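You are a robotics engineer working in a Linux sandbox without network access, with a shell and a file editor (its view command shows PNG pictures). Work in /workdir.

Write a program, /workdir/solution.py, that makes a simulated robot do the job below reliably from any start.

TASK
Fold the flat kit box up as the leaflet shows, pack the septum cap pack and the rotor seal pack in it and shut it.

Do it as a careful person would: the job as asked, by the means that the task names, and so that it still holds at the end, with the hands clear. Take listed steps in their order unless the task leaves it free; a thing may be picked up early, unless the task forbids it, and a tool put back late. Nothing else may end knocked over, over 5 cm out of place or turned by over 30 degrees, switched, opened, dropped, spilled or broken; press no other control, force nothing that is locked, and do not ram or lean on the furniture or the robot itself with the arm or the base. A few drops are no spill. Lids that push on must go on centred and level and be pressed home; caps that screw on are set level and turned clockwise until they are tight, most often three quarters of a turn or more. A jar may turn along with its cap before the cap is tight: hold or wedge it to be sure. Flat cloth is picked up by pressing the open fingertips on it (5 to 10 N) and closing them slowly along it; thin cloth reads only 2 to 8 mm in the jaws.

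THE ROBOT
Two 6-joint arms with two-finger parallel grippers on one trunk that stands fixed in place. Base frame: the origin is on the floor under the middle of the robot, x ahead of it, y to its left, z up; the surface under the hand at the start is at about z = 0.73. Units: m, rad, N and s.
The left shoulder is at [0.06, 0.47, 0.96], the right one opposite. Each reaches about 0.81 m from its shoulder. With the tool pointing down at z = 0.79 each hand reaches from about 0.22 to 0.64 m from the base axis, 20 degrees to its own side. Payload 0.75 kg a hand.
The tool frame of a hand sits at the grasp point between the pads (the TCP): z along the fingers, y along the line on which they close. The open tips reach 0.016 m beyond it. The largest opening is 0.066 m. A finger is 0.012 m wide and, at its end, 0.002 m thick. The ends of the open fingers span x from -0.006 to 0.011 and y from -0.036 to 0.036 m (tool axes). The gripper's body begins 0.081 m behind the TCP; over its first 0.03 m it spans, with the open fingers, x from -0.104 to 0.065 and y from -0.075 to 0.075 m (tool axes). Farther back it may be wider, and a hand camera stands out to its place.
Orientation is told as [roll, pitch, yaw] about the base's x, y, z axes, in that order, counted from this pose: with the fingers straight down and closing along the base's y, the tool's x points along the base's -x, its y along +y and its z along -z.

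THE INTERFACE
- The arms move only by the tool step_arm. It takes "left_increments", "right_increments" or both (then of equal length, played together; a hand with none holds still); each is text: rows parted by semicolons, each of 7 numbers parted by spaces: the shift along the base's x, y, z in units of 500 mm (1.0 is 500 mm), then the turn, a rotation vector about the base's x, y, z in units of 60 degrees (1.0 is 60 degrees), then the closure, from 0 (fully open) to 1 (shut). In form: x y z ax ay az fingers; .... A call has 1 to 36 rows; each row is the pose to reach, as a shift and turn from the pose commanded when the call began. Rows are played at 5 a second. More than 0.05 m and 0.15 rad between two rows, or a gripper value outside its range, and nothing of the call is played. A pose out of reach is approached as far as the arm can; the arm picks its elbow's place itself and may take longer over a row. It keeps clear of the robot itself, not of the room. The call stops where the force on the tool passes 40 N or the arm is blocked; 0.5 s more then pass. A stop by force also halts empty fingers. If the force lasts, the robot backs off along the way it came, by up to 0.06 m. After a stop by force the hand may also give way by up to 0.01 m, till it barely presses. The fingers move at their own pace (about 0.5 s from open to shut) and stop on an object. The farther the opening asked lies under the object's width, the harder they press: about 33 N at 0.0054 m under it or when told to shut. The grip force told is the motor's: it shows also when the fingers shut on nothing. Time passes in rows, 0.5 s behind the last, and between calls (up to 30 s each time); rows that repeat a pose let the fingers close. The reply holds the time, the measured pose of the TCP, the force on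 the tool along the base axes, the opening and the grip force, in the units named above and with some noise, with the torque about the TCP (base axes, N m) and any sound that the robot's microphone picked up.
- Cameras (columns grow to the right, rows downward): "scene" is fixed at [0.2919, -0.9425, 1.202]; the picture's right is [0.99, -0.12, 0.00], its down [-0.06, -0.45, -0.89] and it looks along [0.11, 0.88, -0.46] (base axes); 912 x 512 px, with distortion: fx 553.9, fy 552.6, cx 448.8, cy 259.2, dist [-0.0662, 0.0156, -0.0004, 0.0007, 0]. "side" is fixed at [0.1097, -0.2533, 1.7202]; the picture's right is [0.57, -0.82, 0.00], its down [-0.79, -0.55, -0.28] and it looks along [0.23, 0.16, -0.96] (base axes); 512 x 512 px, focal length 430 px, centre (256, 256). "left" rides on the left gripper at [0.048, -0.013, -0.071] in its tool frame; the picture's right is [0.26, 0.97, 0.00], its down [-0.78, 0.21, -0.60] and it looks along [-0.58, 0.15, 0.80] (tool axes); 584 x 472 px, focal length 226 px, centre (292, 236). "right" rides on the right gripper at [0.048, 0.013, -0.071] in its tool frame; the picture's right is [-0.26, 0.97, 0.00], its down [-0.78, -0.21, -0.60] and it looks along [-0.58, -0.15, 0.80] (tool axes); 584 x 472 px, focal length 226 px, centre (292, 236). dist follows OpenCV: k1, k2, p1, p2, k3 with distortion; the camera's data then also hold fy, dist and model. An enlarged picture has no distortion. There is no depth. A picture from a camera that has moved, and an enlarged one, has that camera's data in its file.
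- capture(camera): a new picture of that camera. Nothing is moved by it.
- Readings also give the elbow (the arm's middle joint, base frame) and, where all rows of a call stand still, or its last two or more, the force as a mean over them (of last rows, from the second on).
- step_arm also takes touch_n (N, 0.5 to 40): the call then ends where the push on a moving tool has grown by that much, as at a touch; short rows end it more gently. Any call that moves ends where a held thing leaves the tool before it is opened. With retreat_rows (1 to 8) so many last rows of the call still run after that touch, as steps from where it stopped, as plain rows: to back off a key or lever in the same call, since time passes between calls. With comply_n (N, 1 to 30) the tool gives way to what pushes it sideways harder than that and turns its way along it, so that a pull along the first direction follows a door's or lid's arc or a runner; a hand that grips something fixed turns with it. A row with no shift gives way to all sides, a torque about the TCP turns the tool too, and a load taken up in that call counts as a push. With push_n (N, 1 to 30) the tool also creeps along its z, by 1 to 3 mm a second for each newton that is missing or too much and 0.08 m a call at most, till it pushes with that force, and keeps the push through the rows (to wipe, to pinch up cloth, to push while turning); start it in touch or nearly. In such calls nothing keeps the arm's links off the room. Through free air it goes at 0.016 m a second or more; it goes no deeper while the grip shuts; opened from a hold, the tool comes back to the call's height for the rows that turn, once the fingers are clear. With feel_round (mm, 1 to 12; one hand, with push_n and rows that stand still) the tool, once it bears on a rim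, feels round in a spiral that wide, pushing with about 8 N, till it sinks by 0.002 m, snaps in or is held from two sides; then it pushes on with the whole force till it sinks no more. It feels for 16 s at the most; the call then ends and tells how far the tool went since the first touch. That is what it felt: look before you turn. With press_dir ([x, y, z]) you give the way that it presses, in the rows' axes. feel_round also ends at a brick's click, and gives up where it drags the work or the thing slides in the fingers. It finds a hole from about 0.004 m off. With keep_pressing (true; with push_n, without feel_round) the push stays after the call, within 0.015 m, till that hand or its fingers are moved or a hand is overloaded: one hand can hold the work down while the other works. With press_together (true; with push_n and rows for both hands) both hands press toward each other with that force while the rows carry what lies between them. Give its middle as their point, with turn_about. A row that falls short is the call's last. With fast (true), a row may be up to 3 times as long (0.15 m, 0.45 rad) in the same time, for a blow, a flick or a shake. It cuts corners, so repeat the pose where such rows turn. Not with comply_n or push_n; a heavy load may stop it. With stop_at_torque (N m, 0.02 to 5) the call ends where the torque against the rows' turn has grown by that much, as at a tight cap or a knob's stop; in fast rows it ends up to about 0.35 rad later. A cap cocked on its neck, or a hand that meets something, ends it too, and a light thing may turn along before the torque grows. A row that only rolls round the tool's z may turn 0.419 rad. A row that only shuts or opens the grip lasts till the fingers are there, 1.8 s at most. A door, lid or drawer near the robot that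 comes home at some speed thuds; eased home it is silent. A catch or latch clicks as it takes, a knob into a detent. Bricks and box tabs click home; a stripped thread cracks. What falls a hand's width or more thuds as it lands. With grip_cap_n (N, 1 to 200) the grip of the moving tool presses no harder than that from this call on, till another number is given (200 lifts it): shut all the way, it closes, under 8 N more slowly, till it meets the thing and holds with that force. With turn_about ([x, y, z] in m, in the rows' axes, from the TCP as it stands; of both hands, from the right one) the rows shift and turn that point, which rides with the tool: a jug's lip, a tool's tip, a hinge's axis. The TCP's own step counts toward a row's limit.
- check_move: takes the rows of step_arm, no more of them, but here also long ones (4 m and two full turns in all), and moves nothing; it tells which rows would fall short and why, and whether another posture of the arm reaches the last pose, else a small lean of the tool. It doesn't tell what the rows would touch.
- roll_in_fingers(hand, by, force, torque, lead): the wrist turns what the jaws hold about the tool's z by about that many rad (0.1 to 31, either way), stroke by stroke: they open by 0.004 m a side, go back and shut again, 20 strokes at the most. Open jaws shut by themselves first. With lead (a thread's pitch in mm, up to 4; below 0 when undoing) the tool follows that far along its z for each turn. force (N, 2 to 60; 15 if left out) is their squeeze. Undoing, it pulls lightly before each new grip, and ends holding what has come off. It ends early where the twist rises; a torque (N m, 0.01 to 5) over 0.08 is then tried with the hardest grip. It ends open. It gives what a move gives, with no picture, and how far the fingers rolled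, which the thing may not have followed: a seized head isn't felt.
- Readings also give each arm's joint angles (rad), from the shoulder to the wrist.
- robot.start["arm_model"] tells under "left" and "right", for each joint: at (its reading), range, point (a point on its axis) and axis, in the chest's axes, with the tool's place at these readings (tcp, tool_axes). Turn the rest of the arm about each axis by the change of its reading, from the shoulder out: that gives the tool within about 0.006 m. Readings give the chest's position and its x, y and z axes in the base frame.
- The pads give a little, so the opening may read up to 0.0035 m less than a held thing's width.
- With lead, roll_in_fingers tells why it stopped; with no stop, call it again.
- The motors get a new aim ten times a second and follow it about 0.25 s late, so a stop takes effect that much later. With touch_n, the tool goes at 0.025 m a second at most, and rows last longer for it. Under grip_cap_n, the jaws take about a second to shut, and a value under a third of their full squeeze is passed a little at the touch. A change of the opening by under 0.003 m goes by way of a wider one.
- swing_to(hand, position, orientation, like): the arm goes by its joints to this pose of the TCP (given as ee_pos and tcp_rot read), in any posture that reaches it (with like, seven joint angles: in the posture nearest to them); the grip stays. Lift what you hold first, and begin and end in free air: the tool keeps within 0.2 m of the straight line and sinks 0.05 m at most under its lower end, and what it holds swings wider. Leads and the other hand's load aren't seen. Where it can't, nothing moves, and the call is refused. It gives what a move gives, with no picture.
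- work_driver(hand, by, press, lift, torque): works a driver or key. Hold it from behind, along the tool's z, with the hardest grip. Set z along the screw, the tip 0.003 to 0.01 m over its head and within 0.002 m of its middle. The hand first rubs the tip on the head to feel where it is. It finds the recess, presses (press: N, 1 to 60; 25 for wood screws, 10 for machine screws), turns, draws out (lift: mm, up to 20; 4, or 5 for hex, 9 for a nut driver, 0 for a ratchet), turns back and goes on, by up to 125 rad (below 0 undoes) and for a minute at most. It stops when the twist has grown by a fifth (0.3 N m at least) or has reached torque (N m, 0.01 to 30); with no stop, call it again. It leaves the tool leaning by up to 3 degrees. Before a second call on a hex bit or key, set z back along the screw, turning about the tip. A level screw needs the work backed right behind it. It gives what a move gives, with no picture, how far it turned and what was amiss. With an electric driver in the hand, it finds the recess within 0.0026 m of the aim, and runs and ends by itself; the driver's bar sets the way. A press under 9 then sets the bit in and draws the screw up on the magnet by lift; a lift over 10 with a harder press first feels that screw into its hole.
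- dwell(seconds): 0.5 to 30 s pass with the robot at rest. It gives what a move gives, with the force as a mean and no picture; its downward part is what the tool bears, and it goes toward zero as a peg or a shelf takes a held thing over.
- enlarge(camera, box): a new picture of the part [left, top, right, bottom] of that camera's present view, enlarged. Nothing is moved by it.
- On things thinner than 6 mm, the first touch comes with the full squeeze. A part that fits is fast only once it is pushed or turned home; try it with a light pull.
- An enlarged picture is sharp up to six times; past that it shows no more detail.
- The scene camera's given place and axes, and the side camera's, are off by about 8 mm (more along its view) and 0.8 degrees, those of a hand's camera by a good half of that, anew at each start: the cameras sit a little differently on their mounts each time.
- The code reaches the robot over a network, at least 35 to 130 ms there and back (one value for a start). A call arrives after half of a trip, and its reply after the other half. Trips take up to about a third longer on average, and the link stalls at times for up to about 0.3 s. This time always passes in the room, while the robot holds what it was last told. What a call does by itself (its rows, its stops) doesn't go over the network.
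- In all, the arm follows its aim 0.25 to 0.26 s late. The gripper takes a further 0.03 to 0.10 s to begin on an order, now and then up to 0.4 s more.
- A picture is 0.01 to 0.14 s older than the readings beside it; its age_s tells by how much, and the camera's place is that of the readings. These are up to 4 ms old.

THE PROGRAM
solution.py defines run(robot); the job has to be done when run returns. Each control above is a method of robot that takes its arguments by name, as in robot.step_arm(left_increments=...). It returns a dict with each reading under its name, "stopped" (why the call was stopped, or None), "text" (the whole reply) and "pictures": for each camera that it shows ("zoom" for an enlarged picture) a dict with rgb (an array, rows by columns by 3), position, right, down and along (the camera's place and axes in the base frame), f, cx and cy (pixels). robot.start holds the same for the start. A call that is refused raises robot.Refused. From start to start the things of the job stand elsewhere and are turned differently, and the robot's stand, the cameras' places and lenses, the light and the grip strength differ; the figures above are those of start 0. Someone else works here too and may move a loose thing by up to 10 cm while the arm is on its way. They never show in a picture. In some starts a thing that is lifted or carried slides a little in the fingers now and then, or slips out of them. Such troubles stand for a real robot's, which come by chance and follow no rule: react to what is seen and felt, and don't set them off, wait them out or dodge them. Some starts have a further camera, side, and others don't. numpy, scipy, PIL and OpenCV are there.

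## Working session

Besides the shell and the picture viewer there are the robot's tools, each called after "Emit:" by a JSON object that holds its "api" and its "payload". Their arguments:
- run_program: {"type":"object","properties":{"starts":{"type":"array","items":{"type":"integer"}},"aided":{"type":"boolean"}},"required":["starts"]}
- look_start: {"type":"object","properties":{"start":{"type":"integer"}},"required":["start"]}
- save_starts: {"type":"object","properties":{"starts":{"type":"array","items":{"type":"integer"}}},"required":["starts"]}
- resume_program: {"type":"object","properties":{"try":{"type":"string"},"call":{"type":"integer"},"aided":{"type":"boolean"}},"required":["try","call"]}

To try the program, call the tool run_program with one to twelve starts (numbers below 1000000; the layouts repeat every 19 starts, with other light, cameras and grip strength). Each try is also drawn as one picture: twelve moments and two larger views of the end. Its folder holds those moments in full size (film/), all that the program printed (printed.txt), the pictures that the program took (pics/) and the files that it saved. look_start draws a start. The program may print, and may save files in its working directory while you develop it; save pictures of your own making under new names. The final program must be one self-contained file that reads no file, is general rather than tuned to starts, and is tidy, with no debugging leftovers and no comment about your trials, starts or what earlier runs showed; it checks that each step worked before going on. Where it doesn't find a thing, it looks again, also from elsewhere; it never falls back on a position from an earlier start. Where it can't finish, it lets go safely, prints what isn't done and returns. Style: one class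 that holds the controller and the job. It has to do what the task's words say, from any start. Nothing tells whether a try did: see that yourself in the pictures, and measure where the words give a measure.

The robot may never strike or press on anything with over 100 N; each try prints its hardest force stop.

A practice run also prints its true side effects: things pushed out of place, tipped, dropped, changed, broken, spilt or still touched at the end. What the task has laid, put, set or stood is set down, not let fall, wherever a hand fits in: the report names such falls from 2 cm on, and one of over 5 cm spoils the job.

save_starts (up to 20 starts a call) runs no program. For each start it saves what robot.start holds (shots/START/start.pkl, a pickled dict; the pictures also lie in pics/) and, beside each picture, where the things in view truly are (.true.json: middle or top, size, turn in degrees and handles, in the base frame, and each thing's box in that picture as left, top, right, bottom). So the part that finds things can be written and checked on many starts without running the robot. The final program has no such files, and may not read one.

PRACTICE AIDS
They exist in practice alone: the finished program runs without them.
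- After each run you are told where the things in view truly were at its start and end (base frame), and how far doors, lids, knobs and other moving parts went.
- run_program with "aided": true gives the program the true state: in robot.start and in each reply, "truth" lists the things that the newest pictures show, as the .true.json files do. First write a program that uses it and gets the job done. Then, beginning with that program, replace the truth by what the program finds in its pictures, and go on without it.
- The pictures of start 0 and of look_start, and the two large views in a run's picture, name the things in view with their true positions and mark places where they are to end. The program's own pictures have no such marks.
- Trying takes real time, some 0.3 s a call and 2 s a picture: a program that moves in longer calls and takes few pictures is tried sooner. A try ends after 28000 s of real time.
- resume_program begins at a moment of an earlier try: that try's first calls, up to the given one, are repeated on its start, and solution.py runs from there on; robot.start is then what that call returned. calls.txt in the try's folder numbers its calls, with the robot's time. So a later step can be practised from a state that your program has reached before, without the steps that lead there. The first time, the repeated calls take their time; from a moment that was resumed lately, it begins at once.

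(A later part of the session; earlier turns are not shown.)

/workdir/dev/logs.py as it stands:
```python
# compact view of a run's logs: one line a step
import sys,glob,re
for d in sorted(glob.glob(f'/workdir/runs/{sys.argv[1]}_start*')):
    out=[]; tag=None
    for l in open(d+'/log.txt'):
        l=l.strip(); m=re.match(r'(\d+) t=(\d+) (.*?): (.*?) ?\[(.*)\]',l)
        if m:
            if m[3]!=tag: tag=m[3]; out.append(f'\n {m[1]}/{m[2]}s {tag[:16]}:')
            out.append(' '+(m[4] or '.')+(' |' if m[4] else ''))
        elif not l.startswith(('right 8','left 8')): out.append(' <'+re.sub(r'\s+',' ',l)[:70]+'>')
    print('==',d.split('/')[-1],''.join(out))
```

Emit:
{"api": "run_program", "payload": {"starts": [1,2,3,5,6,10,12], "aided": true}}

```text
start 1: the program ran to its end; ended at 774 s after 459 calls; force stops 2, the hardest at 40 N; side effects: none; picture: runs/053_start1/film.png
truly, at the start (base frame, m): flat kit box middle [0.268, -0.072, 0.731], turned -156.0 degrees; septum cap pack middle [0.282, 0.207, 0.742], turned -74.0 degrees; flat kit box inside top [0.269, -0.073, 0.733], turned -156.0 degrees; rotor seal pack middle [0.413, 0.157, 0.741], turned -144.0 degrees; flat kit box left side middle [0.365, -0.03, 0.731], turned to -0.0 degrees (shut 90.0, open 0.0); flat kit box left back ear middle [0.403, -0.117, 0.731], turned to 0.0 degrees (shut 90.0, open 0.0); flat kit box back wall middle [0.307, -0.16, 0.731], turned to -0.0 degrees (shut 90.0, open 0.0); flat kit box left front ear middle [0.326, 0.06, 0.731], turned to -0.0 degrees (shut 90.0, open 0.0); flat kit box front wall middle [0.23, 0.016, 0.731], turned to -0.0 degrees (shut 90.0, open 0.0); flat kit box left lid wing middle [0.431, -0.207, 0.731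], turned to 0.0 degrees (shut 90.0, open 0.0); flat kit box wall top middle [0.219, 0.041, 0.731], turned to -0.0 degrees (shut 90.0, open 0.0); flat kit box lid middle [0.343, -0.243, 0.731], turned to 0.0 degrees (shut 90.0, open 0.0); flat kit box right side middle [0.172, -0.114, 0.731], turned to 0.0 degrees (shut 90.0, open 0.0); flat kit box right back ear middle [0.21, -0.201, 0.731], turned to 0.0 degrees (shut 90.0, open 0.0); flat kit box inner wall middle [0.208, 0.066, 0.731], turned to 0.0 degrees (shut 90.0, open 0.0); flat kit box right front ear middle [0.133, -0.025, 0.731], turned to -0.0 degrees (shut 90.0, open 0.0)
truly, at the end (base frame, m): flat kit box middle [0.346, -0.047, 0.732], turned 178.0 degrees; septum cap pack middle [0.577, 0.181, 0.742], turned 0.0 degrees; flat kit box inside top [0.346, -0.048, 0.733], turned 178.0 degrees; rotor seal pack middle [0.472, 0.178, 0.741], turned -35.0 degrees; flat kit box lid flap middle [0.335, -0.319, 0.732], turned to 0.2 degrees (shut 90.0, open 0.0); flat kit box lid middle [0.338, -0.233, 0.731], turned to 0.2 degrees (shut 90.0, open 0.0); flat kit box right lid wing middle [0.243, -0.232, 0.732], turned to 0.4 degrees (shut 90.0, open 0.0); flat kit box left lid wing middle [0.433, -0.24, 0.732], turned to 0.4 degrees (shut 90.0, open 0.0); flat kit box back wall middle [0.342, -0.142, 0.732], turned to -0.2 degrees (shut 90.0, open 0.0); flat kit box right back ear middle [0.287, -0.117, 0.757], turned to 79.6 degrees (shut 90.0, open 0.0); flat kit box left back ear middle [0.401, -0.122, 0.758], turned to 79.6 degrees (shut 90.0, open 0.0); flat kit box inner wall middle [0.351, 0.08, 0.759], turned to 80.1 degrees (shut 90.0, open 0.0); flat kit box wall top middle [0.351, 0.076, 0.735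], turned to 4.2 degrees (shut 90.0, open 0.0); leaflet middle [0.61, -0.239, 0.863], turned -103.0 degrees; flat kit box right side middle [0.263, -0.043, 0.756], turned to 87.6 degrees (shut 90.0, open 0.0); flat kit box front wall middle [0.35, 0.049, 0.733], turned to 3.3 degrees (shut 90.0, open 0.0)
truly, parts that move: flat kit box left side turns from 90 (shut) to 0 (open) degrees: -0 at the start, -0 to 144.8 on the way, 83.7 at the end; flat kit box left back ear turns from 90 (shut) to 0 (open) degrees: 0 at the start, -21.7 to 152.6 on the way, 79.6 at the end; flat kit box back wall turns from 90 (shut) to 0 (open) degrees: -0 at the start, -0.9 to 2 on the way, -0.2 at the end; flat kit box left front ear turns from 90 (shut) to 0 (open) degrees: -0 at the start, -21.8 to 151 on the way, 79.2 at the end; flat kit box front wall turns from 90 (shut) to 0 (open) degrees: -0 at the start, -0.1 to 6.9 on the way, 3.3 at the end; flat kit box left lid wing turns from 90 (shut) to 0 (open) degrees: 0 at the start, 0 to 0.4 on the way, 0.4 at the end; flat kit box wall top turns from 90 (shut) to 0 (open) degrees: -0 at the start, -0.3 to 15.5 on the way, 4.2 at the end; flat kit box lid turns from 90 (shut) to 0 (open) degrees: 0 at the start, -0.2 to 1.3 on the way, 0.2 at the end

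start 2: the program ran to its end; ended at 682 s after 383 calls; force stops 2, the hardest at 40 N; side effects: none; picture: runs/053_start2/film.png
truly, at the start (base frame, m): flat kit box middle [0.344, -0.124, 0.731], turned -174.0 degrees; septum cap pack middle [0.287, 0.228, 0.742], turned -24.0 degrees; flat kit box inside top [0.344, -0.126, 0.733], turned -174.0 degrees; rotor seal pack middle [0.401, 0.102, 0.741], turned 4.0 degrees; flat kit box left side middle [0.449, -0.114, 0.731], turned to -0.0 degrees (shut 90.0, open 0.0); flat kit box back wall middle [0.353, -0.22, 0.731], turned to -0.0 degrees (shut 90.0, open 0.0); flat kit box left back ear middle [0.458, -0.208, 0.731], turned to 0.0 degrees (shut 90.0, open 0.0); flat kit box front wall middle [0.334, -0.029, 0.731], turned to -0.0 degrees (shut 90.0, open 0.0); flat kit box left front ear middle [0.439, -0.017, 0.731], turned to -0.0 degrees (shut 90.0, open 0.0); flat kit box right side middle [0.239, -0.135, 0.731], turned to -0.0 degrees (shut 90.0, open 0.0); flat kit box wall top middle [0.331, -0.002, 0.731], turned to -0.0 degrees (shut 90.0, open 0.0); flat kit box right back ear middle [0.248, -0.23, 0.731], turned to 0.0 degrees (shut 90.0, open 0.0); flat kit box lid middle [0.363, -0.31, 0.731], turned to 0.0 degrees (shut 90.0, open 0.0); flat kit box left lid wing middle [0.458, -0.303, 0.731], turned to 0.0 degrees (shut 90.0, open 0.0); flat kit box inner wall middle [0.328, 0.025, 0.731], turned to 0.0 degrees (shut 90.0, open 0.0); leaflet middle [0.646, -0.232, 0.863], turned -81.0 degrees
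truly, at the end (base frame, m): flat kit box middle [0.345, -0.045, 0.732], turned 178.0 degrees; septum cap pack middle [0.47, 0.183, 0.742], turned 90.0 degrees; flat kit box inside top [0.345, -0.047, 0.733], turned 178.0 degrees; rotor seal pack middle [0.576, 0.181, 0.741], turned 1.0 degrees; flat kit box lid flap middle [0.337, -0.317, 0.732], turned to 0.3 degrees (shut 90.0, open 0.0); flat kit box lid middle [0.339, -0.231, 0.731], turned to 0.2 degrees (shut 90.0, open 0.0); flat kit box right lid wing middle [0.244, -0.231, 0.732], turned to 0.6 degrees (shut 90.0, open 0.0); flat kit box left lid wing middle [0.434, -0.237, 0.732], turned to 0.5 degrees (shut 90.0, open 0.0); flat kit box back wall middle [0.342, -0.141, 0.732], turned to -0.3 degrees (shut 90.0, open 0.0); flat kit box right back ear middle [0.287, -0.116, 0.757], turned to 79.4 degrees (shut 90.0, open 0.0); flat kit box left back ear middle [0.4, -0.119, 0.758], turned to 79.7 degrees (shut 90.0, open 0.0); flat kit box inner wall middle [0.348, 0.088, 0.757], turned to 71.1 degrees (shut 90.0, open 0.0); flat kit box wall top middle [0.348, 0.078, 0.734], turned to 0.3 degrees (shut 90.0, open 0.0); flat kit box right side middle [0.262, -0.043, 0.756], turned to 87.8 degrees (shut 90.0, open 0.0); flat kit box front wall middle [0.347, 0.051, 0.733], turned to 2.7 degrees (shut 90.0, open 0.0); flat kit box right front ear middle [0.292, 0.032, 0.757], turned to 75.6 degrees (shut 90.0, open 0.0)
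truly, parts that move: flat kit box left side turns from 90 (shut) to 0 (open) degrees: -0 at the start, -0 to 144.5 on the way, 83.5 at the end; flat kit box back wall turns from 90 (shut) to 0 (open) degrees: -0 at the start, -1.3 to 3.9 on the way, -0.3 at the end; flat kit box left back ear turns from 90 (shut) to 0 (open) degrees: 0 at the start, -20.9 to 151.1 on the way, 79.7 at the end; flat kit box front wall turns from 90 (shut) to 0 (open) degrees: -0 at the start, -0.2 to 5 on the way, 2.7 at the end; flat kit box left front ear turns from 90 (shut) to 0 (open) degrees: -0 at the start, -21 to 151.2 on the way, 79.6 at the end; flat kit box right side turns from 90 (shut) to 0 (open) degrees: -0 at the start, -0 to 158.6 on the way, 87.8 at the end; flat kit box wall top turns from 90 (shut) to 0 (open) degrees: -0 at the start, -0.2 to 13.9 on the way, 0.3 at the end; flat kit box right back ear turns from 90 (shut) to 0 (open) degrees: 0 at the start, -68.1 to 151.2 on the way, 79.4 at the end

start 3: the program ran to its end; ended at 330 s after 211 calls; force stops 2, the hardest at 40 N; side effects: none; picture: runs/053_start3/film.png
truly, at the start (base frame, m): flat kit box middle [0.435, -0.11, 0.731], turned -158.0 degrees; septum cap pack middle [0.421, 0.172, 0.742], turned -133.0 degrees; flat kit box inside top [0.436, -0.112, 0.733], turned -158.0 degrees; rotor seal pack middle [0.609, 0.12, 0.741], turned -55.0 degrees; flat kit box inner wall middle [0.379, 0.029, 0.731], turned to 0.0 degrees (shut 90.0, open 0.0); flat kit box right side middle [0.338, -0.15, 0.731], turned to -0.0 degrees (shut 90.0, open 0.0); flat kit box wall top middle [0.389, 0.004, 0.731], turned to -0.0 degrees (shut 90.0, open 0.0); flat kit box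 right front ear middle [0.301, -0.059, 0.731], turned to -0.0 degrees (shut 90.0, open 0.0); flat kit box right back ear middle [0.374, -0.238, 0.731], turned to 0.0 degrees (shut 90.0, open 0.0); flat kit box left front ear middle [0.497, 0.02, 0.731], turned to -0.0 degrees (shut 90.0, open 0.0); flat kit box front wall middle [0.399, -0.021, 0.731], turned to -0.0 degrees (shut 90.0, open 0.0); flat kit box back wall middle [0.471, -0.199, 0.731], turned to -0.0 degrees (shut 90.0, open 0.0); flat kit box right lid wing middle [0.419, -0.321, 0.731], turned to 0.0 degrees (shut 90.0, open 0.0); flat kit box lid middle [0.506, -0.283, 0.731], turned to -0.0 degrees (shut 90.0, open 0.0); flat kit box left side middle [0.533, -0.07, 0.731], turned to -0.0 degrees (shut 90.0, open 0.0); flat kit box left back ear middle [0.569, -0.158, 0.731], turned to 0.0 degrees (shut 90.0, open 0.0)
truly, at the end (base frame, m): flat kit box middle [0.402, -0.069, 0.732], turned 175.0 degrees; septum cap pack middle [0.475, 0.177, 0.742], turned 90.0 degrees; flat kit box inside top [0.402, -0.071, 0.733], turned 175.0 degrees; rotor seal pack middle [0.609, 0.12, 0.741], turned -55.0 degrees; flat kit box lid flap middle [0.377, -0.34, 0.732], turned to 0.2 degrees (shut 90.0, open 0.0); flat kit box right lid wing middle [0.29, -0.249, 0.732], turned to 0.2 degrees (shut 90.0, open 0.0); flat kit box lid middle [0.385, -0.255, 0.732], turned to 0.0 degrees (shut 90.0, open 0.0); flat kit box back wall middle [0.393, -0.165, 0.732], turned to -0.1 degrees (shut 90.0, open 0.0); flat kit box right back ear middle [0.288, -0.154, 0.732], turned to 0.5 degrees (shut 90.0, open 0.0); flat kit box left lid wing middle [0.479, -0.266, 0.732], turned to 0.3 degrees (shut 90.0, open 0.0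); flat kit box left back ear middle [0.482, -0.172, 0.755], turned to -11.3 degrees (shut 90.0, open 0.0); flat kit box inner wall middle [0.416, 0.08, 0.732], turned to 0.1 degrees (shut 90.0, open 0.0); flat kit box right side middle [0.297, -0.06, 0.732], turned to 1.3 degrees (shut 90.0, open 0.0); flat kit box left side middle [0.486, -0.077, 0.756], turned to 83.7 degrees (shut 90.0, open 0.0); flat kit box wall top middle [0.413, 0.053, 0.732], turned to -0.1 degrees (shut 90.0, open 0.0); flat kit box right front ear middle [0.306, 0.037, 0.732], turned to 0.4 degrees (shut 90.0, open 0.0)
truly, parts that move: flat kit box inner wall turns from 90 (shut) to 0 (open) degrees: 0 at the start, 0 to 0.1 on the way, 0.1 at the end; flat kit box right side turns from 90 (shut) to 0 (open) degrees: -0 at the start, -0 to 1.3 on the way, 1.3 at the end; flat kit box wall top turns from 90 (shut) to 0 (open) degrees: -0 at the start, -0.1 to -0 on the way, -0.1 at the end; flat kit box right front ear turns from 90 (shut) to 0 (open) degrees: -0 at the start, -0 to 0.4 on the way, 0.4 at the end; flat kit box right back ear turns from 90 (shut) to 0 (open) degrees: 0 at the start, 0 to 0.5 on the way, 0.5 at the end; flat kit box left front ear turns from 90 (shut) to 0 (open) degrees: -0 at the start, -22.4 to -0 on the way, -11.3 at the end; flat kit box front wall turns from 90 (shut) to 0 (open) degrees: -0 at the start, -0 to 0.5 on the way, 0.3 at the end; flat kit box back wall turns from 90 (shut) to 0 (open) degrees: -0 at the start, -0.6 to 0.5 on the way, -0.1 at the end

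start 5: the program ran to its end; ended at 630 s after 355 calls; force stops 2, the hardest at 40 N; side effects: none; picture: runs/053_start5/film.png
truly, at the start (base frame, m): flat kit box middle [0.384, -0.14, 0.731], turned -175.0 degrees; septum cap pack middle [0.327, 0.1, 0.742], turned 64.0 degrees; flat kit box inside top [0.384, -0.141, 0.733], turned -175.0 degrees; rotor seal pack middle [0.436, 0.144, 0.741], turned 30.0 degrees; flat kit box inner wall middle [0.37, 0.01, 0.731], turned to 0.0 degrees (shut 90.0, open 0.0); flat kit box back wall middle [0.393, -0.235, 0.731], turned to -0.0 degrees (shut 90.0, open 0.0); flat kit box wall top middle [0.373, -0.017, 0.731], turned to -0.0 degrees (shut 90.0, open 0.0); flat kit box right back ear middle [0.288, -0.244, 0.731], turned to 0.0 degrees (shut 90.0, open 0.0); flat kit box right side middle [0.279, -0.149, 0.731], turned to -0.0 degrees (shut 90.0, open 0.0); flat kit box front wall middle [0.375, -0.044, 0.731], turned to -0.0 degrees (shut 90.0, open 0.0); flat kit box left front ear middle [0.48, -0.033, 0.731], turned to -0.0 degrees (shut 90.0, open 0.0); flat kit box left back ear middle [0.498, -0.225, 0.731], turned to 0.0 degrees (shut 90.0, open 0.0); flat kit box left side middle [0.489, -0.13, 0.731], turned to -0.0 degrees (shut 90.0, open 0.0); flat kit box lid middle [0.402, -0.325, 0.731], turned to -0.0 degrees (shut 90.0, open 0.0); flat kit box right lid wing middle [0.307, -0.337, 0.731], turned to 0.0 degrees (shut 90.0, open 0.0); flat kit box right front ear middle [0.27, -0.052, 0.731], turned to -0.0 degrees (shut 90.0, open 0.0)
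truly, at the end (base frame, m): flat kit box middle [0.338, -0.013, 0.732], turned 179.0 degrees; septum cap pack middle [0.573, 0.181, 0.742], turned 0.0 degrees; flat kit box inside top [0.338, -0.015, 0.733], turned 179.0 degrees; rotor seal pack middle [0.469, 0.183, 0.741], turned -35.0 degrees; flat kit box lid flap middle [0.333, -0.285, 0.732], turned to 0.3 degrees (shut 90.0, open 0.0); flat kit box lid middle [0.335, -0.199, 0.731], turned to 0.0 degrees (shut 90.0, open 0.0); flat kit box left lid wing middle [0.43, -0.204, 0.732], turned to 0.2 degrees (shut 90.0, open 0.0); flat kit box right lid wing middle [0.239, -0.201, 0.732], turned to 0.2 degrees (shut 90.0, open 0.0); flat kit box inner wall middle [0.34, 0.097, 0.77], turned to 70.2 degrees (shut 90.0, open 0.0); flat kit box wall top middle [0.34, 0.107, 0.747], turned to 35.1 degrees (shut 90.0, open 0.0); flat kit box back wall middle [0.336, -0.109, 0.732], turned to -0.0 degrees (shut 90.0, open 0.0); flat kit box left back ear middle [0.395, -0.088, 0.758], turned to 78.9 degrees (shut 90.0, open 0.0); flat kit box right back ear middle [0.279, -0.086, 0.758], turned to 78.7 degrees (shut 90.0, open 0.0); flat kit box front wall middle [0.34, 0.082, 0.738], turned to 15.4 degrees (shut 90.0, open 0.0); flat kit box right front ear middle [0.284, 0.061, 0.758], turned to 79.6 degrees (shut 90.0, open 0.0); flat kit box left front ear middle [0.395, 0.06, 0.759], turned to 79.1 degrees (shut 90.0, open 0.0)
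truly, parts that move: flat kit box inner wall turns from 90 (shut) to 0 (open) degrees: 0 at the start, 0 to 121 on the way, 70.2 at the end; flat kit box back wall turns from 90 (shut) to 0 (open) degrees: -0 at the start, -1.3 to 0.5 on the way, -0 at the end; flat kit box wall top turns from 90 (shut) to 0 (open) degrees: -0 at the start, -0.1 to 60 on the way, 35.1 at the end; flat kit box right back ear turns from 90 (shut) to 0 (open) degrees: 0 at the start, -49.3 to 150.7 on the way, 78.7 at the end; flat kit box right side turns from 90 (shut) to 0 (open) degrees: -0 at the start, -0 to 151.8 on the way, 84.7 at the end; flat kit box front wall turns from 90 (shut) to 0 (open) degrees: -0 at the start, -0.2 to 90.9 on the way, 15.4 at the end; flat kit box left front ear turns from 90 (shut) to 0 (open) degrees: -0 at the start, -22.7 to 151.1 on the way, 79.1 at the end; flat kit box left back ear turns from 90 (shut) to 0 (open) degrees: 0 at the start, -22.7 to 151.1 on the way, 78.9 at the end

start 6: the program ran to its end; ended at 697 s after 402 calls; force stops 3, the hardest at 44 N; side effects: none; picture: runs/053_start6/film.png
truly, at the start (base frame, m): flat kit box middle [0.45, -0.219, 0.731], turned -172.0 degrees; septum cap pack middle [0.371, 0.101, 0.742], turned 8.0 degrees; flat kit box inside top [0.45, -0.221, 0.733], turned -172.0 degrees; rotor seal pack middle [0.567, 0.024, 0.741], turned 174.0 degrees; flat kit box back wall middle [0.463, -0.314, 0.731], turned to -0.0 degrees (shut 90.0, open 0.0); flat kit box lid middle [0.476, -0.403, 0.731], turned to -0.0 degrees (shut 90.0, open 0.0); flat kit box right back ear middle [0.359, -0.328, 0.731], turned to 0.0 degrees (shut 90.0, open 0.0); flat kit box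 left back ear middle [0.568, -0.298, 0.731], turned to 0.0 degrees (shut 90.0, open 0.0); flat kit box right lid wing middle [0.382, -0.42, 0.731], turned to 0.0 degrees (shut 90.0, open 0.0); flat kit box left lid wing middle [0.571, -0.393, 0.731], turned to 0.0 degrees (shut 90.0, open 0.0); flat kit box right side middle [0.345, -0.234, 0.731], turned to -0.0 degrees (shut 90.0, open 0.0); flat kit box left side middle [0.554, -0.204, 0.731], turned to -0.0 degrees (shut 90.0, open 0.0); flat kit box inner wall middle [0.429, -0.07, 0.731], turned to 0.0 degrees (shut 90.0, open 0.0); flat kit box lid flap middle [0.488, -0.489, 0.731], turned to 0.0 degrees (shut 90.0, open 0.0); leaflet middle [0.734, -0.268, 0.863], turned -75.0 degrees; flat kit box front wall middle [0.436, -0.124, 0.731], turned to -0.0 degrees (shut 90.0, open 0.0)
truly, at the end (base frame, m): flat kit box middle [0.336, -0.021, 0.732], turned 178.0 degrees; septum cap pack middle [0.479, 0.177, 0.742], turned 88.0 degrees; flat kit box inside top [0.336, -0.023, 0.733], turned 178.0 degrees; rotor seal pack middle [0.58, 0.183, 0.741], turned 1.0 degrees; flat kit box lid flap middle [0.327, -0.293, 0.737], turned to 0.9 degrees (shut 90.0, open 0.0); flat kit box lid middle [0.33, -0.207, 0.734], turned to 1.9 degrees (shut 90.0, open 0.0); flat kit box left lid wing middle [0.425, -0.214, 0.734], turned to 0.5 degrees (shut 90.0, open 0.0); flat kit box right lid wing middle [0.235, -0.207, 0.734], turned to 0.3 degrees (shut 90.0, open 0.0); flat kit box back wall middle [0.333, -0.117, 0.732], turned to -0.1 degrees (shut 90.0, open 0.0); flat kit box wall top middle [0.34, 0.079, 0.773], turned to 34.5 degrees (shut 90.0, open 0.0); flat kit box left back ear middle [0.39, -0.097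, 0.757], turned to 77.4 degrees (shut 90.0, open 0.0); flat kit box right back ear middle [0.278, -0.094, 0.756], turned to 76.7 degrees (shut 90.0, open 0.0); flat kit box inner wall middle [0.339, 0.057, 0.785], turned to 70.7 degrees (shut 90.0, open 0.0); flat kit box front wall middle [0.339, 0.065, 0.751], turned to 53.0 degrees (shut 90.0, open 0.0); flat kit box right front ear middle [0.286, 0.051, 0.756], turned to 86.2 degrees (shut 90.0, open 0.0); flat kit box left front ear middle [0.392, 0.047, 0.757], turned to 85.6 degrees (shut 90.0, open 0.0)
truly, parts that move: flat kit box back wall turns from 90 (shut) to 0 (open) degrees: -0 at the start, -0.8 to 13.2 on the way, -0.1 at the end; flat kit box lid turns from 90 (shut) to 0 (open) degrees: -0 at the start, -0.1 to 5.5 on the way, 1.9 at the end; flat kit box right back ear turns from 90 (shut) to 0 (open) degrees: 0 at the start, -76.9 to 148.5 on the way, 76.7 at the end; flat kit box left back ear turns from 90 (shut) to 0 (open) degrees: 0 at the start, -33.9 to 150.6 on the way, 77.4 at the end; flat kit box right lid wing turns from 90 (shut) to 0 (open) degrees: 0 at the start, 0 to 0.4 on the way, 0.3 at the end; flat kit box left lid wing turns from 90 (shut) to 0 (open) degrees: 0 at the start, 0 to 0.5 on the way, 0.5 at the end; flat kit box right side turns from 90 (shut) to 0 (open) degrees: -0 at the start, -0 to 160.7 on the way, 88.3 at the end; flat kit box left side turns from 90 (shut) to 0 (open) degrees: -0 at the start, -0.3 to 148.9 on the way, 87.5 at the end

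start 10: the program ran to its end; ended at 662 s after 374 calls; force stops 1, the hardest at 40 N; side effects: none; picture: runs/053_start10/film.png
truly, at the start (base frame, m): flat kit box middle [0.459, -0.098, 0.731], turned -159.0 degrees; septum cap pack middle [0.424, 0.173, 0.742], turned -160.0 degrees; flat kit box inside top [0.46, -0.1, 0.733], turned -159.0 degrees; rotor seal pack middle [0.634, 0.172, 0.741], turned -68.0 degrees; flat kit box right side middle [0.361, -0.136, 0.731], turned to -0.0 degrees (shut 90.0, open 0.0); flat kit box right front ear middle [0.326, -0.045, 0.731], turned to -0.0 degrees (shut 90.0, open 0.0); flat kit box right back ear middle [0.395, -0.225, 0.731], turned to 0.0 degrees (shut 90.0, open 0.0); flat kit box front wall middle [0.425, -0.009, 0.731], turned to -0.0 degrees (shut 90.0, open 0.0); flat kit box wall top middle [0.415, 0.016, 0.731], turned to -0.0 degrees (shut 90.0, open 0.0); flat kit box back wall middle [0.494, -0.188, 0.731], turned to -0.0 degrees (shut 90.0, open 0.0); flat kit box inner wall middle [0.405, 0.042, 0.731], turned to 0.0 degrees (shut 90.0, open 0.0); flat kit box right lid wing middle [0.439, -0.309, 0.731], turned to 0.0 degrees (shut 90.0, open 0.0); flat kit box lid middle [0.526, -0.272, 0.731], turned to -0.0 degrees (shut 90.0, open 0.0); flat kit box left side middle [0.558, -0.06, 0.731], turned to -0.0 degrees (shut 90.0, open 0.0); flat kit box left front ear middle [0.523, 0.03, 0.731], turned to -0.0 degrees (shut 90.0, open 0.0); flat kit box left back ear middle [0.592, -0.149, 0.731], turned to 0.0 degrees (shut 90.0, open 0.0)
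truly, at the end (base frame, m): flat kit box middle [0.336, -0.029, 0.732], turned 178.0 degrees; septum cap pack middle [0.471, 0.179, 0.742], turned 90.0 degrees; flat kit box inside top [0.336, -0.03, 0.733], turned 178.0 degrees; rotor seal pack middle [0.634, 0.172, 0.741], turned -68.0 degrees; flat kit box lid flap middle [0.325, -0.301, 0.732], turned to 0.2 degrees (shut 90.0, open 0.0); flat kit box lid middle [0.328, -0.215, 0.732], turned to 0.0 degrees (shut 90.0, open 0.0); flat kit box left lid wing middle [0.423, -0.222, 0.732], turned to 0.2 degrees (shut 90.0, open 0.0); flat kit box right lid wing middle [0.233, -0.214, 0.732], turned to 0.2 degrees (shut 90.0, open 0.0); flat kit box inner wall middle [0.341, 0.1, 0.758], turned to 79.1 degrees (shut 90.0, open 0.0); flat kit box back wall middle [0.332, -0.124, 0.732], turned to -0.1 degrees (shut 90.0, open 0.0); flat kit box left back ear middle [0.389, -0.104, 0.757], turned to 79.0 degrees (shut 90.0, open 0.0); flat kit box right back ear middle [0.278, -0.1, 0.755], turned to 79.4 degrees (shut 90.0, open 0.0); flat kit box wall top middle [0.34, 0.094, 0.734], turned to 1.4 degrees (shut 90.0, open 0.0); flat kit box front wall middle [0.339, 0.067, 0.733], turned to 2.4 degrees (shut 90.0, open 0.0); flat kit box right front ear middle [0.286, 0.047, 0.755], turned to 79.7 degrees (shut 90.0, open 0.0); flat kit box left front ear middle [0.393, 0.043, 0.757], turned to 79.4 degrees (shut 90.0, open 0.0)
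truly, parts that move: flat kit box right side turns from 90 (shut) to 0 (open) degrees: -0 at the start, -0 to 160.5 on the way, 90.9 at the end; flat kit box right front ear turns from 90 (shut) to 0 (open) degrees: -0 at the start, -75.8 to 151.7 on the way, 79.7 at the end; flat kit box right back ear turns from 90 (shut) to 0 (open) degrees: 0 at the start, -75.7 to 151.7 on the way, 79.4 at the end; flat kit box front wall turns from 90 (shut) to 0 (open) degrees: -0 at the start, -0.2 to 4.8 on the way, 2.4 at the end; flat kit box wall top turns from 90 (shut) to 0 (open) degrees: -0 at the start, -0.3 to 13.4 on the way, 1.4 at the end; flat kit box back wall turns from 90 (shut) to 0 (open) degrees: -0 at the start, -0.9 to 1.4 on the way, -0.1 at the end; flat kit box inner wall turns from 90 (shut) to 0 (open) degrees: 0 at the start, 0 to 142.8 on the way, 79.1 at the end; flat kit box right lid wing turns from 90 (shut) to 0 (open) degrees: 0 at the start, 0 to 0.3 on the way, 0.2 at the end

start 12: the program ran to its end; ended at 197 s after 125 calls; force stops 4, the hardest at 44 N; side effects: none; picture: runs/053_start12/film.png
truly, at the start (base frame, m): flat kit box middle [0.377, -0.137, 0.731], turned -176.0 degrees; septum cap pack middle [0.311, 0.181, 0.742], turned -87.0 degrees; flat kit box inside top [0.377, -0.139, 0.733], turned -176.0 degrees; rotor seal pack middle [0.507, 0.129, 0.741], turned -42.0 degrees; flat kit box right side middle [0.272, -0.145, 0.731], turned to -0.0 degrees (shut 90.0, open 0.0); flat kit box back wall middle [0.384, -0.232, 0.731], turned to -0.0 degrees (shut 90.0, open 0.0); flat kit box right back ear middle [0.279, -0.24, 0.731], turned to 0.0 degrees (shut 90.0, open 0.0); flat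 kit box front wall middle [0.37, -0.041, 0.731], turned to -0.0 degrees (shut 90.0, open 0.0); flat kit box right front ear middle [0.265, -0.047, 0.731], turned to -0.0 degrees (shut 90.0, open 0.0); flat kit box wall top middle [0.368, -0.014, 0.731], turned to -0.0 degrees (shut 90.0, open 0.0); flat kit box left side middle [0.482, -0.129, 0.731], turned to -0.0 degrees (shut 90.0, open 0.0); flat kit box inner wall middle [0.366, 0.013, 0.731], turned to 0.0 degrees (shut 90.0, open 0.0); flat kit box left back ear middle [0.489, -0.224, 0.731], turned to 0.0 degrees (shut 90.0, open 0.0); flat kit box left front ear middle [0.475, -0.032, 0.731], turned to -0.0 degrees (shut 90.0, open 0.0); flat kit box lid middle [0.391, -0.323, 0.731], turned to -0.0 degrees (shut 90.0, open 0.0); flat kit box right lid wing middle [0.296, -0.333, 0.731], turned to 0.0 degrees (shut 90.0, open 0.0)
truly, at the end (base frame, m): flat kit box middle [0.377, -0.137, 0.731], turned -176.0 degrees; septum cap pack middle [0.352, 0.149, 0.742], turned -88.0 degrees; flat kit box inside top [0.377, -0.139, 0.733], turned -176.0 degrees; rotor seal pack middle [0.507, 0.129, 0.741], turned -42.0 degrees; flat kit box right lid wing middle [0.296, -0.333, 0.731], turned to 0.0 degrees (shut 90.0, open 0.0); flat kit box lid middle [0.391, -0.323, 0.731], turned to -0.0 degrees (shut 90.0, open 0.0); flat kit box right back ear middle [0.279, -0.24, 0.731], turned to 0.0 degrees (shut 90.0, open 0.0); flat kit box back wall middle [0.384, -0.232, 0.731], turned to -0.0 degrees (shut 90.0, open 0.0); flat kit box lid flap middle [0.397, -0.408, 0.731], turned to 0.0 degrees (shut 90.0, open 0.0); flat kit box left lid wing middle [0.486, -0.319, 0.731], turned to 0.0 degrees (shut 90.0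, open 0.0); flat kit box right side middle [0.272, -0.145, 0.731], turned to -0.0 degrees (shut 90.0, open 0.0); flat kit box left back ear middle [0.489, -0.224, 0.731], turned to 0.0 degrees (shut 90.0, open 0.0); flat kit box left side middle [0.482, -0.129, 0.731], turned to -0.0 degrees (shut 90.0, open 0.0); flat kit box front wall middle [0.37, -0.041, 0.731], turned to -0.0 degrees (shut 90.0, open 0.0); flat kit box right front ear middle [0.265, -0.047, 0.731], turned to -0.0 degrees (shut 90.0, open 0.0); flat kit box wall top middle [0.368, -0.014, 0.731], turned to -0.0 degrees (shut 90.0, open 0.0)
truly, parts that move: flat kit box right side turns from 90 (shut) to 0 (open) degrees: -0 at the start, -0 to -0 on the way, -0 at the end; flat kit box back wall turns from 90 (shut) to 0 (open) degrees: -0 at the start, -0 to -0 on the way, -0 at the end; flat kit box right back ear turns from 90 (shut) to 0 (open) degrees: 0 at the start, 0 to 0 on the way, 0 at the end; flat kit box front wall turns from 90 (shut) to 0 (open) degrees: -0 at the start, -0 to -0 on the way, -0 at the end; flat kit box right front ear turns from 90 (shut) to 0 (open) degrees: -0 at the start, -0 to -0 on the way, -0 at the end; flat kit box wall top turns from 90 (shut) to 0 (open) degrees: -0 at the start, -0 to -0 on the way, -0 at the end; flat kit box left side turns from 90 (shut) to 0 (open) degrees: -0 at the start, -0 to -0 on the way, -0 at the end; flat kit box inner wall turns from 90 (shut) to 0 (open) degrees: 0 at the start, 0 to 0 on the way, 0 at the end
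```

```bash
cd /workdir; python dev/logs.py 053 | cut -c1-330
```

```text
== 053_start1 
 41/81s survey: .
 51/100s move the septum : .
 61/120s move the rotor s: .
 73/138s far side up: . . . <FAIL row 5 (right hand): 40 N (t fold_side/crease> . fs=5 | fs=83 ffe=-10 fbe=-10 |
 149/252s near side up: . . . . . . ns=20 | ns=88 nfe=-32 nbe=-32 |
 242/379s far back ear in: . fbe=80 |
 267/440s near back ear in: nbe=80 |
 280/471s far front ear in: ffe=79 |
 292/502s near front ear i: nfe=80 | <FAIL row 11 (left hand): 40 N (t fold_front/crease>
 309/529s front: in=10 | top=4 in=32 | <TEXT 336 stopped in row 1 (left hand): the held thing left the tool; t> front=3 in=68 ffe=76 | <TEXT 364 stopped in row 5 (left hand): the held thing left the tool; t> in=74 ffe=78 | . <TEXT 407 stopped in row 1 (left hand): the held thing left the tool; t> in=80 | <TEXT 437 stopped in row
== 053_start10 
 41/76s survey: .
 52/105s move the septum : .
 64/123s far side up: . fs=5 | . fs=20 | fs=86 ffe=-20 fbe=-20 |
 121/210s near side up: . ns=18 | ns=90 nfe=-39 nbe=-39 |
 155/264s far back ear in: . fbe=79 |
 180/324s near back ear in: nbe=80 |
 193/355s far front ear in: ffe=79 |
 205/386s near front ear i: nfe=80 | <FAIL row 11 (left hand): 40 N (t fold_front/crease>
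 222/414s front: in=12 | in=37 | <TEXT 250 stopped in row 1 (left hand): the held thing left the tool; t> front=2 in=71 | . <TEXT 293 stopped in row 1 (left hand): the held thing left the tool; t> in=73 | <TEXT 323 stopped in row 1 (left hand): the held thing left the tool; t> in=77 | <TEXT 352 stopped in row 1 (left hand): the 
== 053_start12 
 41/79s survey: . <FAIL row 2 (left hand): 44 N (th <lambda>/put_aside/carry>
 56/98s move the septum : . <FAIL row 2 (left hand): 40 N (th <lambda>/put_aside/carry> . <FAIL row 2 (left hand): 40 N (th <lambda>/put_aside/carry> . . <FAIL row 2 (left hand): 40 N (th <lambda>/put_aside/carry> . . <NOT DONE move the septum cap pack out of the way>
== 053_start2 
 41/79s survey: .
 51/101s move the septum : .
 59/117s move the rotor s: . .
 82/152s far side up: . fs=17 | fs=83 ffe=-10 fbe=-10 |
 116/207s near side up: . <FAIL row 2 (right hand): 40 N (t fold_side/crease> ns=18 | ns=90 nfe=-37 nbe=-37 |
 160/274s far back ear in: . fbe=80 |
 185/334s near back ear in: nbe=80 |
 198/366s far front ear in: ffe=80 |
 210/397s near front ear i: nfe=80 | <FAIL row 11 (left hand): 40 N (t fold_front/crease>
 227/424s front: in=8 | top=3 in=35 | <TEXT 253 stopped in row 5 (left hand): the held thing left the tool; t> front=3 in=72 ns=82 nfe=75 | . <TEXT 295 stopped in row 5 (left hand): the held thing left the tool; t> in=76 ffe=72 ns=90 nfe=80 | <TEXT 322 stopped in row 5 (left hand): the held thing left the tool; t> in=79 ffe=80 n
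== 053_start3 
 41/76s survey: .
 52/106s move the septum : .
 64/124s far side up: . fs=6 | fs=84 ffe=-11 fbe=-11 |
 100/183s near side up: . . . . . . . <FAIL row 2 (right hand): 40 N (t fold_side/crease> . <FAIL row 4 (right hand): 40 N (t fold_side/crease> . <NOT DONE fold the near side up>
== 053_start5 
 41/77s survey: .
 51/99s move the septum : .
 61/119s move the rotor s: .
 73/135s far side up: . fs=6 | fs=84 ffe=-12 fbe=-12 |
 109/194s near side up: . ns=18 | <FAIL row 1 (right hand): 40 N (t fold_side/turn_over/insist> ns=88 nfe=-23 nbe=-23 |
 151/255s far back ear in: . fbe=80 |
 176/316s near back ear in: nbe=80 |
 189/348s far front ear in: ffe=79 |
 201/379s near front ear i: nfe=80 |
 211/397s front: top=4 in=8 | top=7 in=28 | <TEXT 233 stopped in row 1 (left hand): the held thing left the tool; t> front=52 top=34 in=70 ffe=83 nfe=86 | . front=18 top=31 in=67 fs=81 ffe=79 ns=85 nfe=80 | fs=84 | <FAIL row 15 (right hand): 40 N ( fold_front> front=15 top=35 in=70 | . <NOT DONE roll the front wall over and lock
== 053_start6 
 41/75s survey: .
 51/99s move the septum : .
 60/111s move the rotor s: . . .
 91/170s far side up: . . . . fs=5 | fs=87 ffe=-26 fbe=-26 |
 160/272s near side up: . ns=18 | ns=91 nfe=-41 nbe=-41 |
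 195/326s far back ear in: . fbe=79 |
 220/388s near back ear in: nbe=79 | <FAIL row 5 (right hand): 44 N (t fold_ear/hold>
 235/409s far front ear in: . ffe=81 |
 260/471s near front ear i: nfe=80 |
 270/490s front: top=2 in=10 | top=6 in=34 | <TEXT 296 left hand out of reach, approached as far as the arm can: row> <FAIL out of reach fold_front> <TEXT 298 stopped in row 3 (left hand): the held thing left the tool; t> front=40 top=1 lid=3 fs=82 fbe=78 ns=71 nfe=65 nbe=77 | fs=88 ffe=84 | <FAIL row 1 (left hand): 40 N (th fol
```

```bash
cd /workdir; python dev/logs.py 053 | grep -A0 "front:" | cut -c1-900 | tail -2;  awk '/top=3 in=35/{f=1} f' runs/053_start2/trace.txt | head -24 | cut -c1-220; echo; awk '/top=7 in=28/{f=1} f' runs/053_start5/trace.txt | head -24 | cut -c1-220
```

```text
--
 270/490s front: top=2 in=10 | top=6 in=34 | <TEXT 296 left hand out of reach, approached as far as the arm can: row> <FAIL out of reach fold_front> <TEXT 298 stopped in row 3 (left hand): the held thing left the tool; t> front=40 top=1 lid=3 fs=82 fbe=78 ns=71 nfe=65 nbe=77 | fs=88 ffe=84 | <FAIL row 1 (left hand): 40 N (th fold_front/insist> front=52 in=45 fs=84 ns=79 nfe=80 | <TEXT 350 stopped in row 6 (left hand): the held thing left the tool; t> <FAIL row 1 (left hand): 40 N (th fold_front/insist> in=50 fs=82 ffe=81 ns=82 | top=34 in=71 fs=88 ffe=86 ns=88 nfe=86 | <NOT DONE roll the front wall over and lock it>
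235 fold_front/turn_over l at[ 0 140 73] e[1 -2 0] dR[0.2 -0.3 0.1] F7 w66.0/66.0 g0 box[1 -1 -1] front=1 top=3 in=35
236 l at[ 1 205 116] e[0 0 -1] dR[0.2 -0.2 0.2] F12 w66.0/66.0 g0 box[1 -1 -1] 
# 240 t=449 front: top=3 in=35 [342. -29.   0.]
241 fold_front/travel l at[-48 177 23] e[-2 2 0] dR[0.7 0.1 0.1] F4 w0.0/0.0 g16 box[0 -1 -1] 
242 fold_front l at[-48 54 45] e[9 -3 2] dR[-0.7 -0.8 0.8] F10 w50.0/49.9 g0 box[0 -1 -1] front=4 top=8 in=133 nfe=89
243 fold_front/insist l at[-48 54 45] e[7 -1 1] dR[-0.4 -0.6 0.5] F5 w48.8/49.9 g0 box[0 -1 -1] front=-0 in=131
244 fold_front/insist l at[-48 54 45] e[6 1 1] dR[-0.1 -0.4 0.4] F11 w48.7/49.9 g0 box[0 -1 -1] top=6 nfe=87
245 fold_front l at[-48 55 36] e[-10  4 -3] dR[1.2 1.1 -0.7] F9 w38.7/38.8 g0 box[0 -1 -1] front=3 top=3 in=72 ns=88 nfe=80
246 fold_front/insist l at[-48 55 36] e[-5 -1 -1] dR[0.4 0.2 -0.6] F10 w38.7/38.8 g0 box[0 -1 -1] nfe=87
247 fold_front/insist l at[-48 55 36] e[2 1 -1] dR[-0.2 0. -0.1] F5 w38.7/38.8 g0 box[0 -1 -1] 
248 fold_front l at[-48 59 29] e[4 1 1] dR[-0.5 -0.1 0.2] F10 w27.0/27.2 g0 box[0 -1 -1] nfe=85
249 fold_front/insist l at[-48 59 29] e[0 0 -1] dR[0.2 0.1 0.1] F11 w27.0/27.2 g0 box[0 -1 -1] 
250 fold_front l at[-48 65 25] e[-2 3 -3] dR[0.6 0.4 0.1] F3 w16.4/16.3 g0 box[0 0 -1] nfe=81
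251 fold_front/insist l at[-48 65 25] e[-2 4 -4] dR[0.7 0.3 0.1] F2 w16.4/16.3 g0 box[0 0 -1] 
252 fold_front/insist l at[-48 65 25] e[-1 1 -2] dR[0.4 0.1 -0.3] F7 w16.4/16.3 g0 box[0 0 -1] ns=86 nfe=85
#    TEXT 253 stopped in row 5 (left hand): the held thing left the tool; the commanded pose is now the measured one
253 fold_front l at[-46 63 27] e[0 0 0] dR[0. 0. 0.] F7 w4.6/4.6 g1 box[0 0 1] tilt1 ns=88 nfe=98
254 fold_front l at[-46 63 27] e[3 -7 6] dR[-0.4 -0.4 -1.4] F3 w4.6/0.0 g8 box[4 -4 4] tilt4 back=4 nfe=101
255 fold_front l at[-46 63 21] e[3 -7 2] dR[-1.2 -0.3 -0.7] F9 w4.7/0.0 g6 box[4 -5 -1] back=0 ns=90 nfe=103
256 fold_front l at[-43 56 23] e[3 -8 10] dR[-1.2 -0.3 -1.2] F7 w6.5/0.0 g7 box[6 -9 4] tilt4 back=4 nfe=107
257 hold/travel r at[58 66 65] e[1 14 21] dR[2.7 -0.3 -0.3] F13 w19.2/20.0 g0 box[ 6 -24  6] tilt4 back=-1 fs=78 ns=85 nfe=91
258 fold_front/hold r at[58 66 56] e[-4 -4 -10] dR[-0.6 1.6 -0.8] F15 w18.1/20.0 g0 box[ 6 -25  4] tilt3 fs=87 ffe=89 ns=82
259 fold_front l at[-43 56 23] e[ 1 -12 11] dR[-1.8 -0.3 -0.5] F4 w2.2/0.0 g21 box[ 6 -25  4] tilt3 
260 fold_front r at[ -1 -155 116] e[-2 -3 5] dR[-0.1 0.9 0.4] F14 w66.0/66.0 g0 box[ 7 -26  6] tilt3 fs=84 ffe=80

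217 fold_front/turn_over l at[ 0 140 73] e[3 0 -1] dR[0. 0.1 0.6] F8 w65.5/66.0 g0 box[0 0 -1] front=1 top=7 in=28
218 l at[-1 205 116] e[1 0 -3] dR[0.3 0.3 0.5] F10 w65.5/66.0 g0 box[0 0 -1] 
# 222 t=416 front: top=7 in=28 [340. -28.  -1.]
223 fold_front/travel l at[-48 178 22] e[2 -1 -1] dR[-0.1 0.  0.1] F3 w0.0/0.0 g26 box[0 0 -1] 
224 fold_front l at[-48 54 45] e[3 -1 1] dR[-0.1 -0.2 0.1] F12 w50.3/49.9 g0 box[1 0 -1] front=91 top=19 in=62 ffe=93 ns=83 nfe=94
225 fold_front/insist l at[-48 54 45] e[3 -1 1] dR[-0.3 -0.6 0.1] F7 w50.5/49.9 g1 box[1 0 -1] 
226 fold_front/insist l at[-48 54 45] e[2 -1 1] dR[-0.2 0.3 0.9] F5 w50.5/49.9 g1 box[1 0 -1] in=64 nfe=91
227 fold_front l at[-48 55 36] e[1 1 3] dR[-0.1 0.9 0.7] F11 w38.9/38.8 g2 box[1 0 -1] in=89 nfe=93
228 fold_front/insist l at[-48 55 36] e[-1 -1 2] dR[-0.  0.2 -0. ] F11 w39.4/38.8 g2 box[1 0 -1] in=92
229 fold_front l at[-48 59 29] e[-2 -3 6] dR[-0.2 -0.2 0. ] F24 w28.8/27.2 g13 box[1 0 -1] in=108 ffe=91 nfe=91
230 fold_front/insist l at[-48 59 29] e[-1 -2 4] dR[-0.2 -0.4 -1. ] F25 w28.5/27.2 g8 box[1 0 -1] top=22 in=111
231 fold_front/insist l at[-48 59 29] e[0 -2 1] dR[-0.2 -0.2 -0.3] F24 w28.5/27.2 g8 box[1 0 -1] top=25 ns=84
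232 fold_front l at[-48 65 25] e[0 -3 0] dR[-0.9 -0.2 -0.2] F19 w20.4/16.3 g24 box[1 0 -1] top=37 in=117 ffe=90 nfe=90
#    TEXT 233 stopped in row 1 (left hand): the held thing left the tool; the commanded pose is now the measured one
233 fold_front/insist l at[-50 65 19] e[0 0 0] dR[0. 0. 0.] F1 w16.3/16.3 g2 box[1 0 -1] top=48 in=120 ns=87
234 fold_front l at[-48 67 24] e[0 5 -4] dR[1.1 0.2 -0.4] F11 w8.0/4.0 g24 box[2 5 0] top=58
235 fold_front/insist l at[-48 67 24] e[0 5 -4] dR[1.  0.1 -0.1] F12 w8.0/4.0 g24 box[2 5 0] 
236 fold_front/insist l at[-48 67 24] e[1 2 -4] dR[0.2 0.2 -0.1] F5 w8.0/4.0 g24 box[4 2 0] 
237 fold_front l at[-48 67 24] e[1 1 -4] dR[0.1 0.2 0. ] F6 w8.0/0.0 g24 box[4 2 0] 
238 fold_front l at[-48 67 18] e[1 -1 2] dR[-0.6 0.  0.2] F19 w8.1/0.0 g24 box[5 -1 0] 
239 fold_front l at[-47 66 19] e[0 0 0] dR[-0.3 0.2 0.2] F10 w8.1/0.0 g24 box[4 -1 0] 
240 hold/travel r at[58 66 65] e[6 15 20] dR[2.7 -0.7 -0.7] F12 w20.4/20.0 g0 box[5 -3 1] tilt1 fs=88
241 fold_front/hold r at[58 66 56] e[-6 3 -2] dR[0.1 0.5 0.3] F20 w20.3/20.0 g0 box[-1 -6 1] tilt1 
242 fold_front l at[-47 66 19] e[-4 -5 1] dR[-0.7 0.3 -0.8] F6 w8.1/0.0 g24 box[-1 -7 0] tilt1 
```

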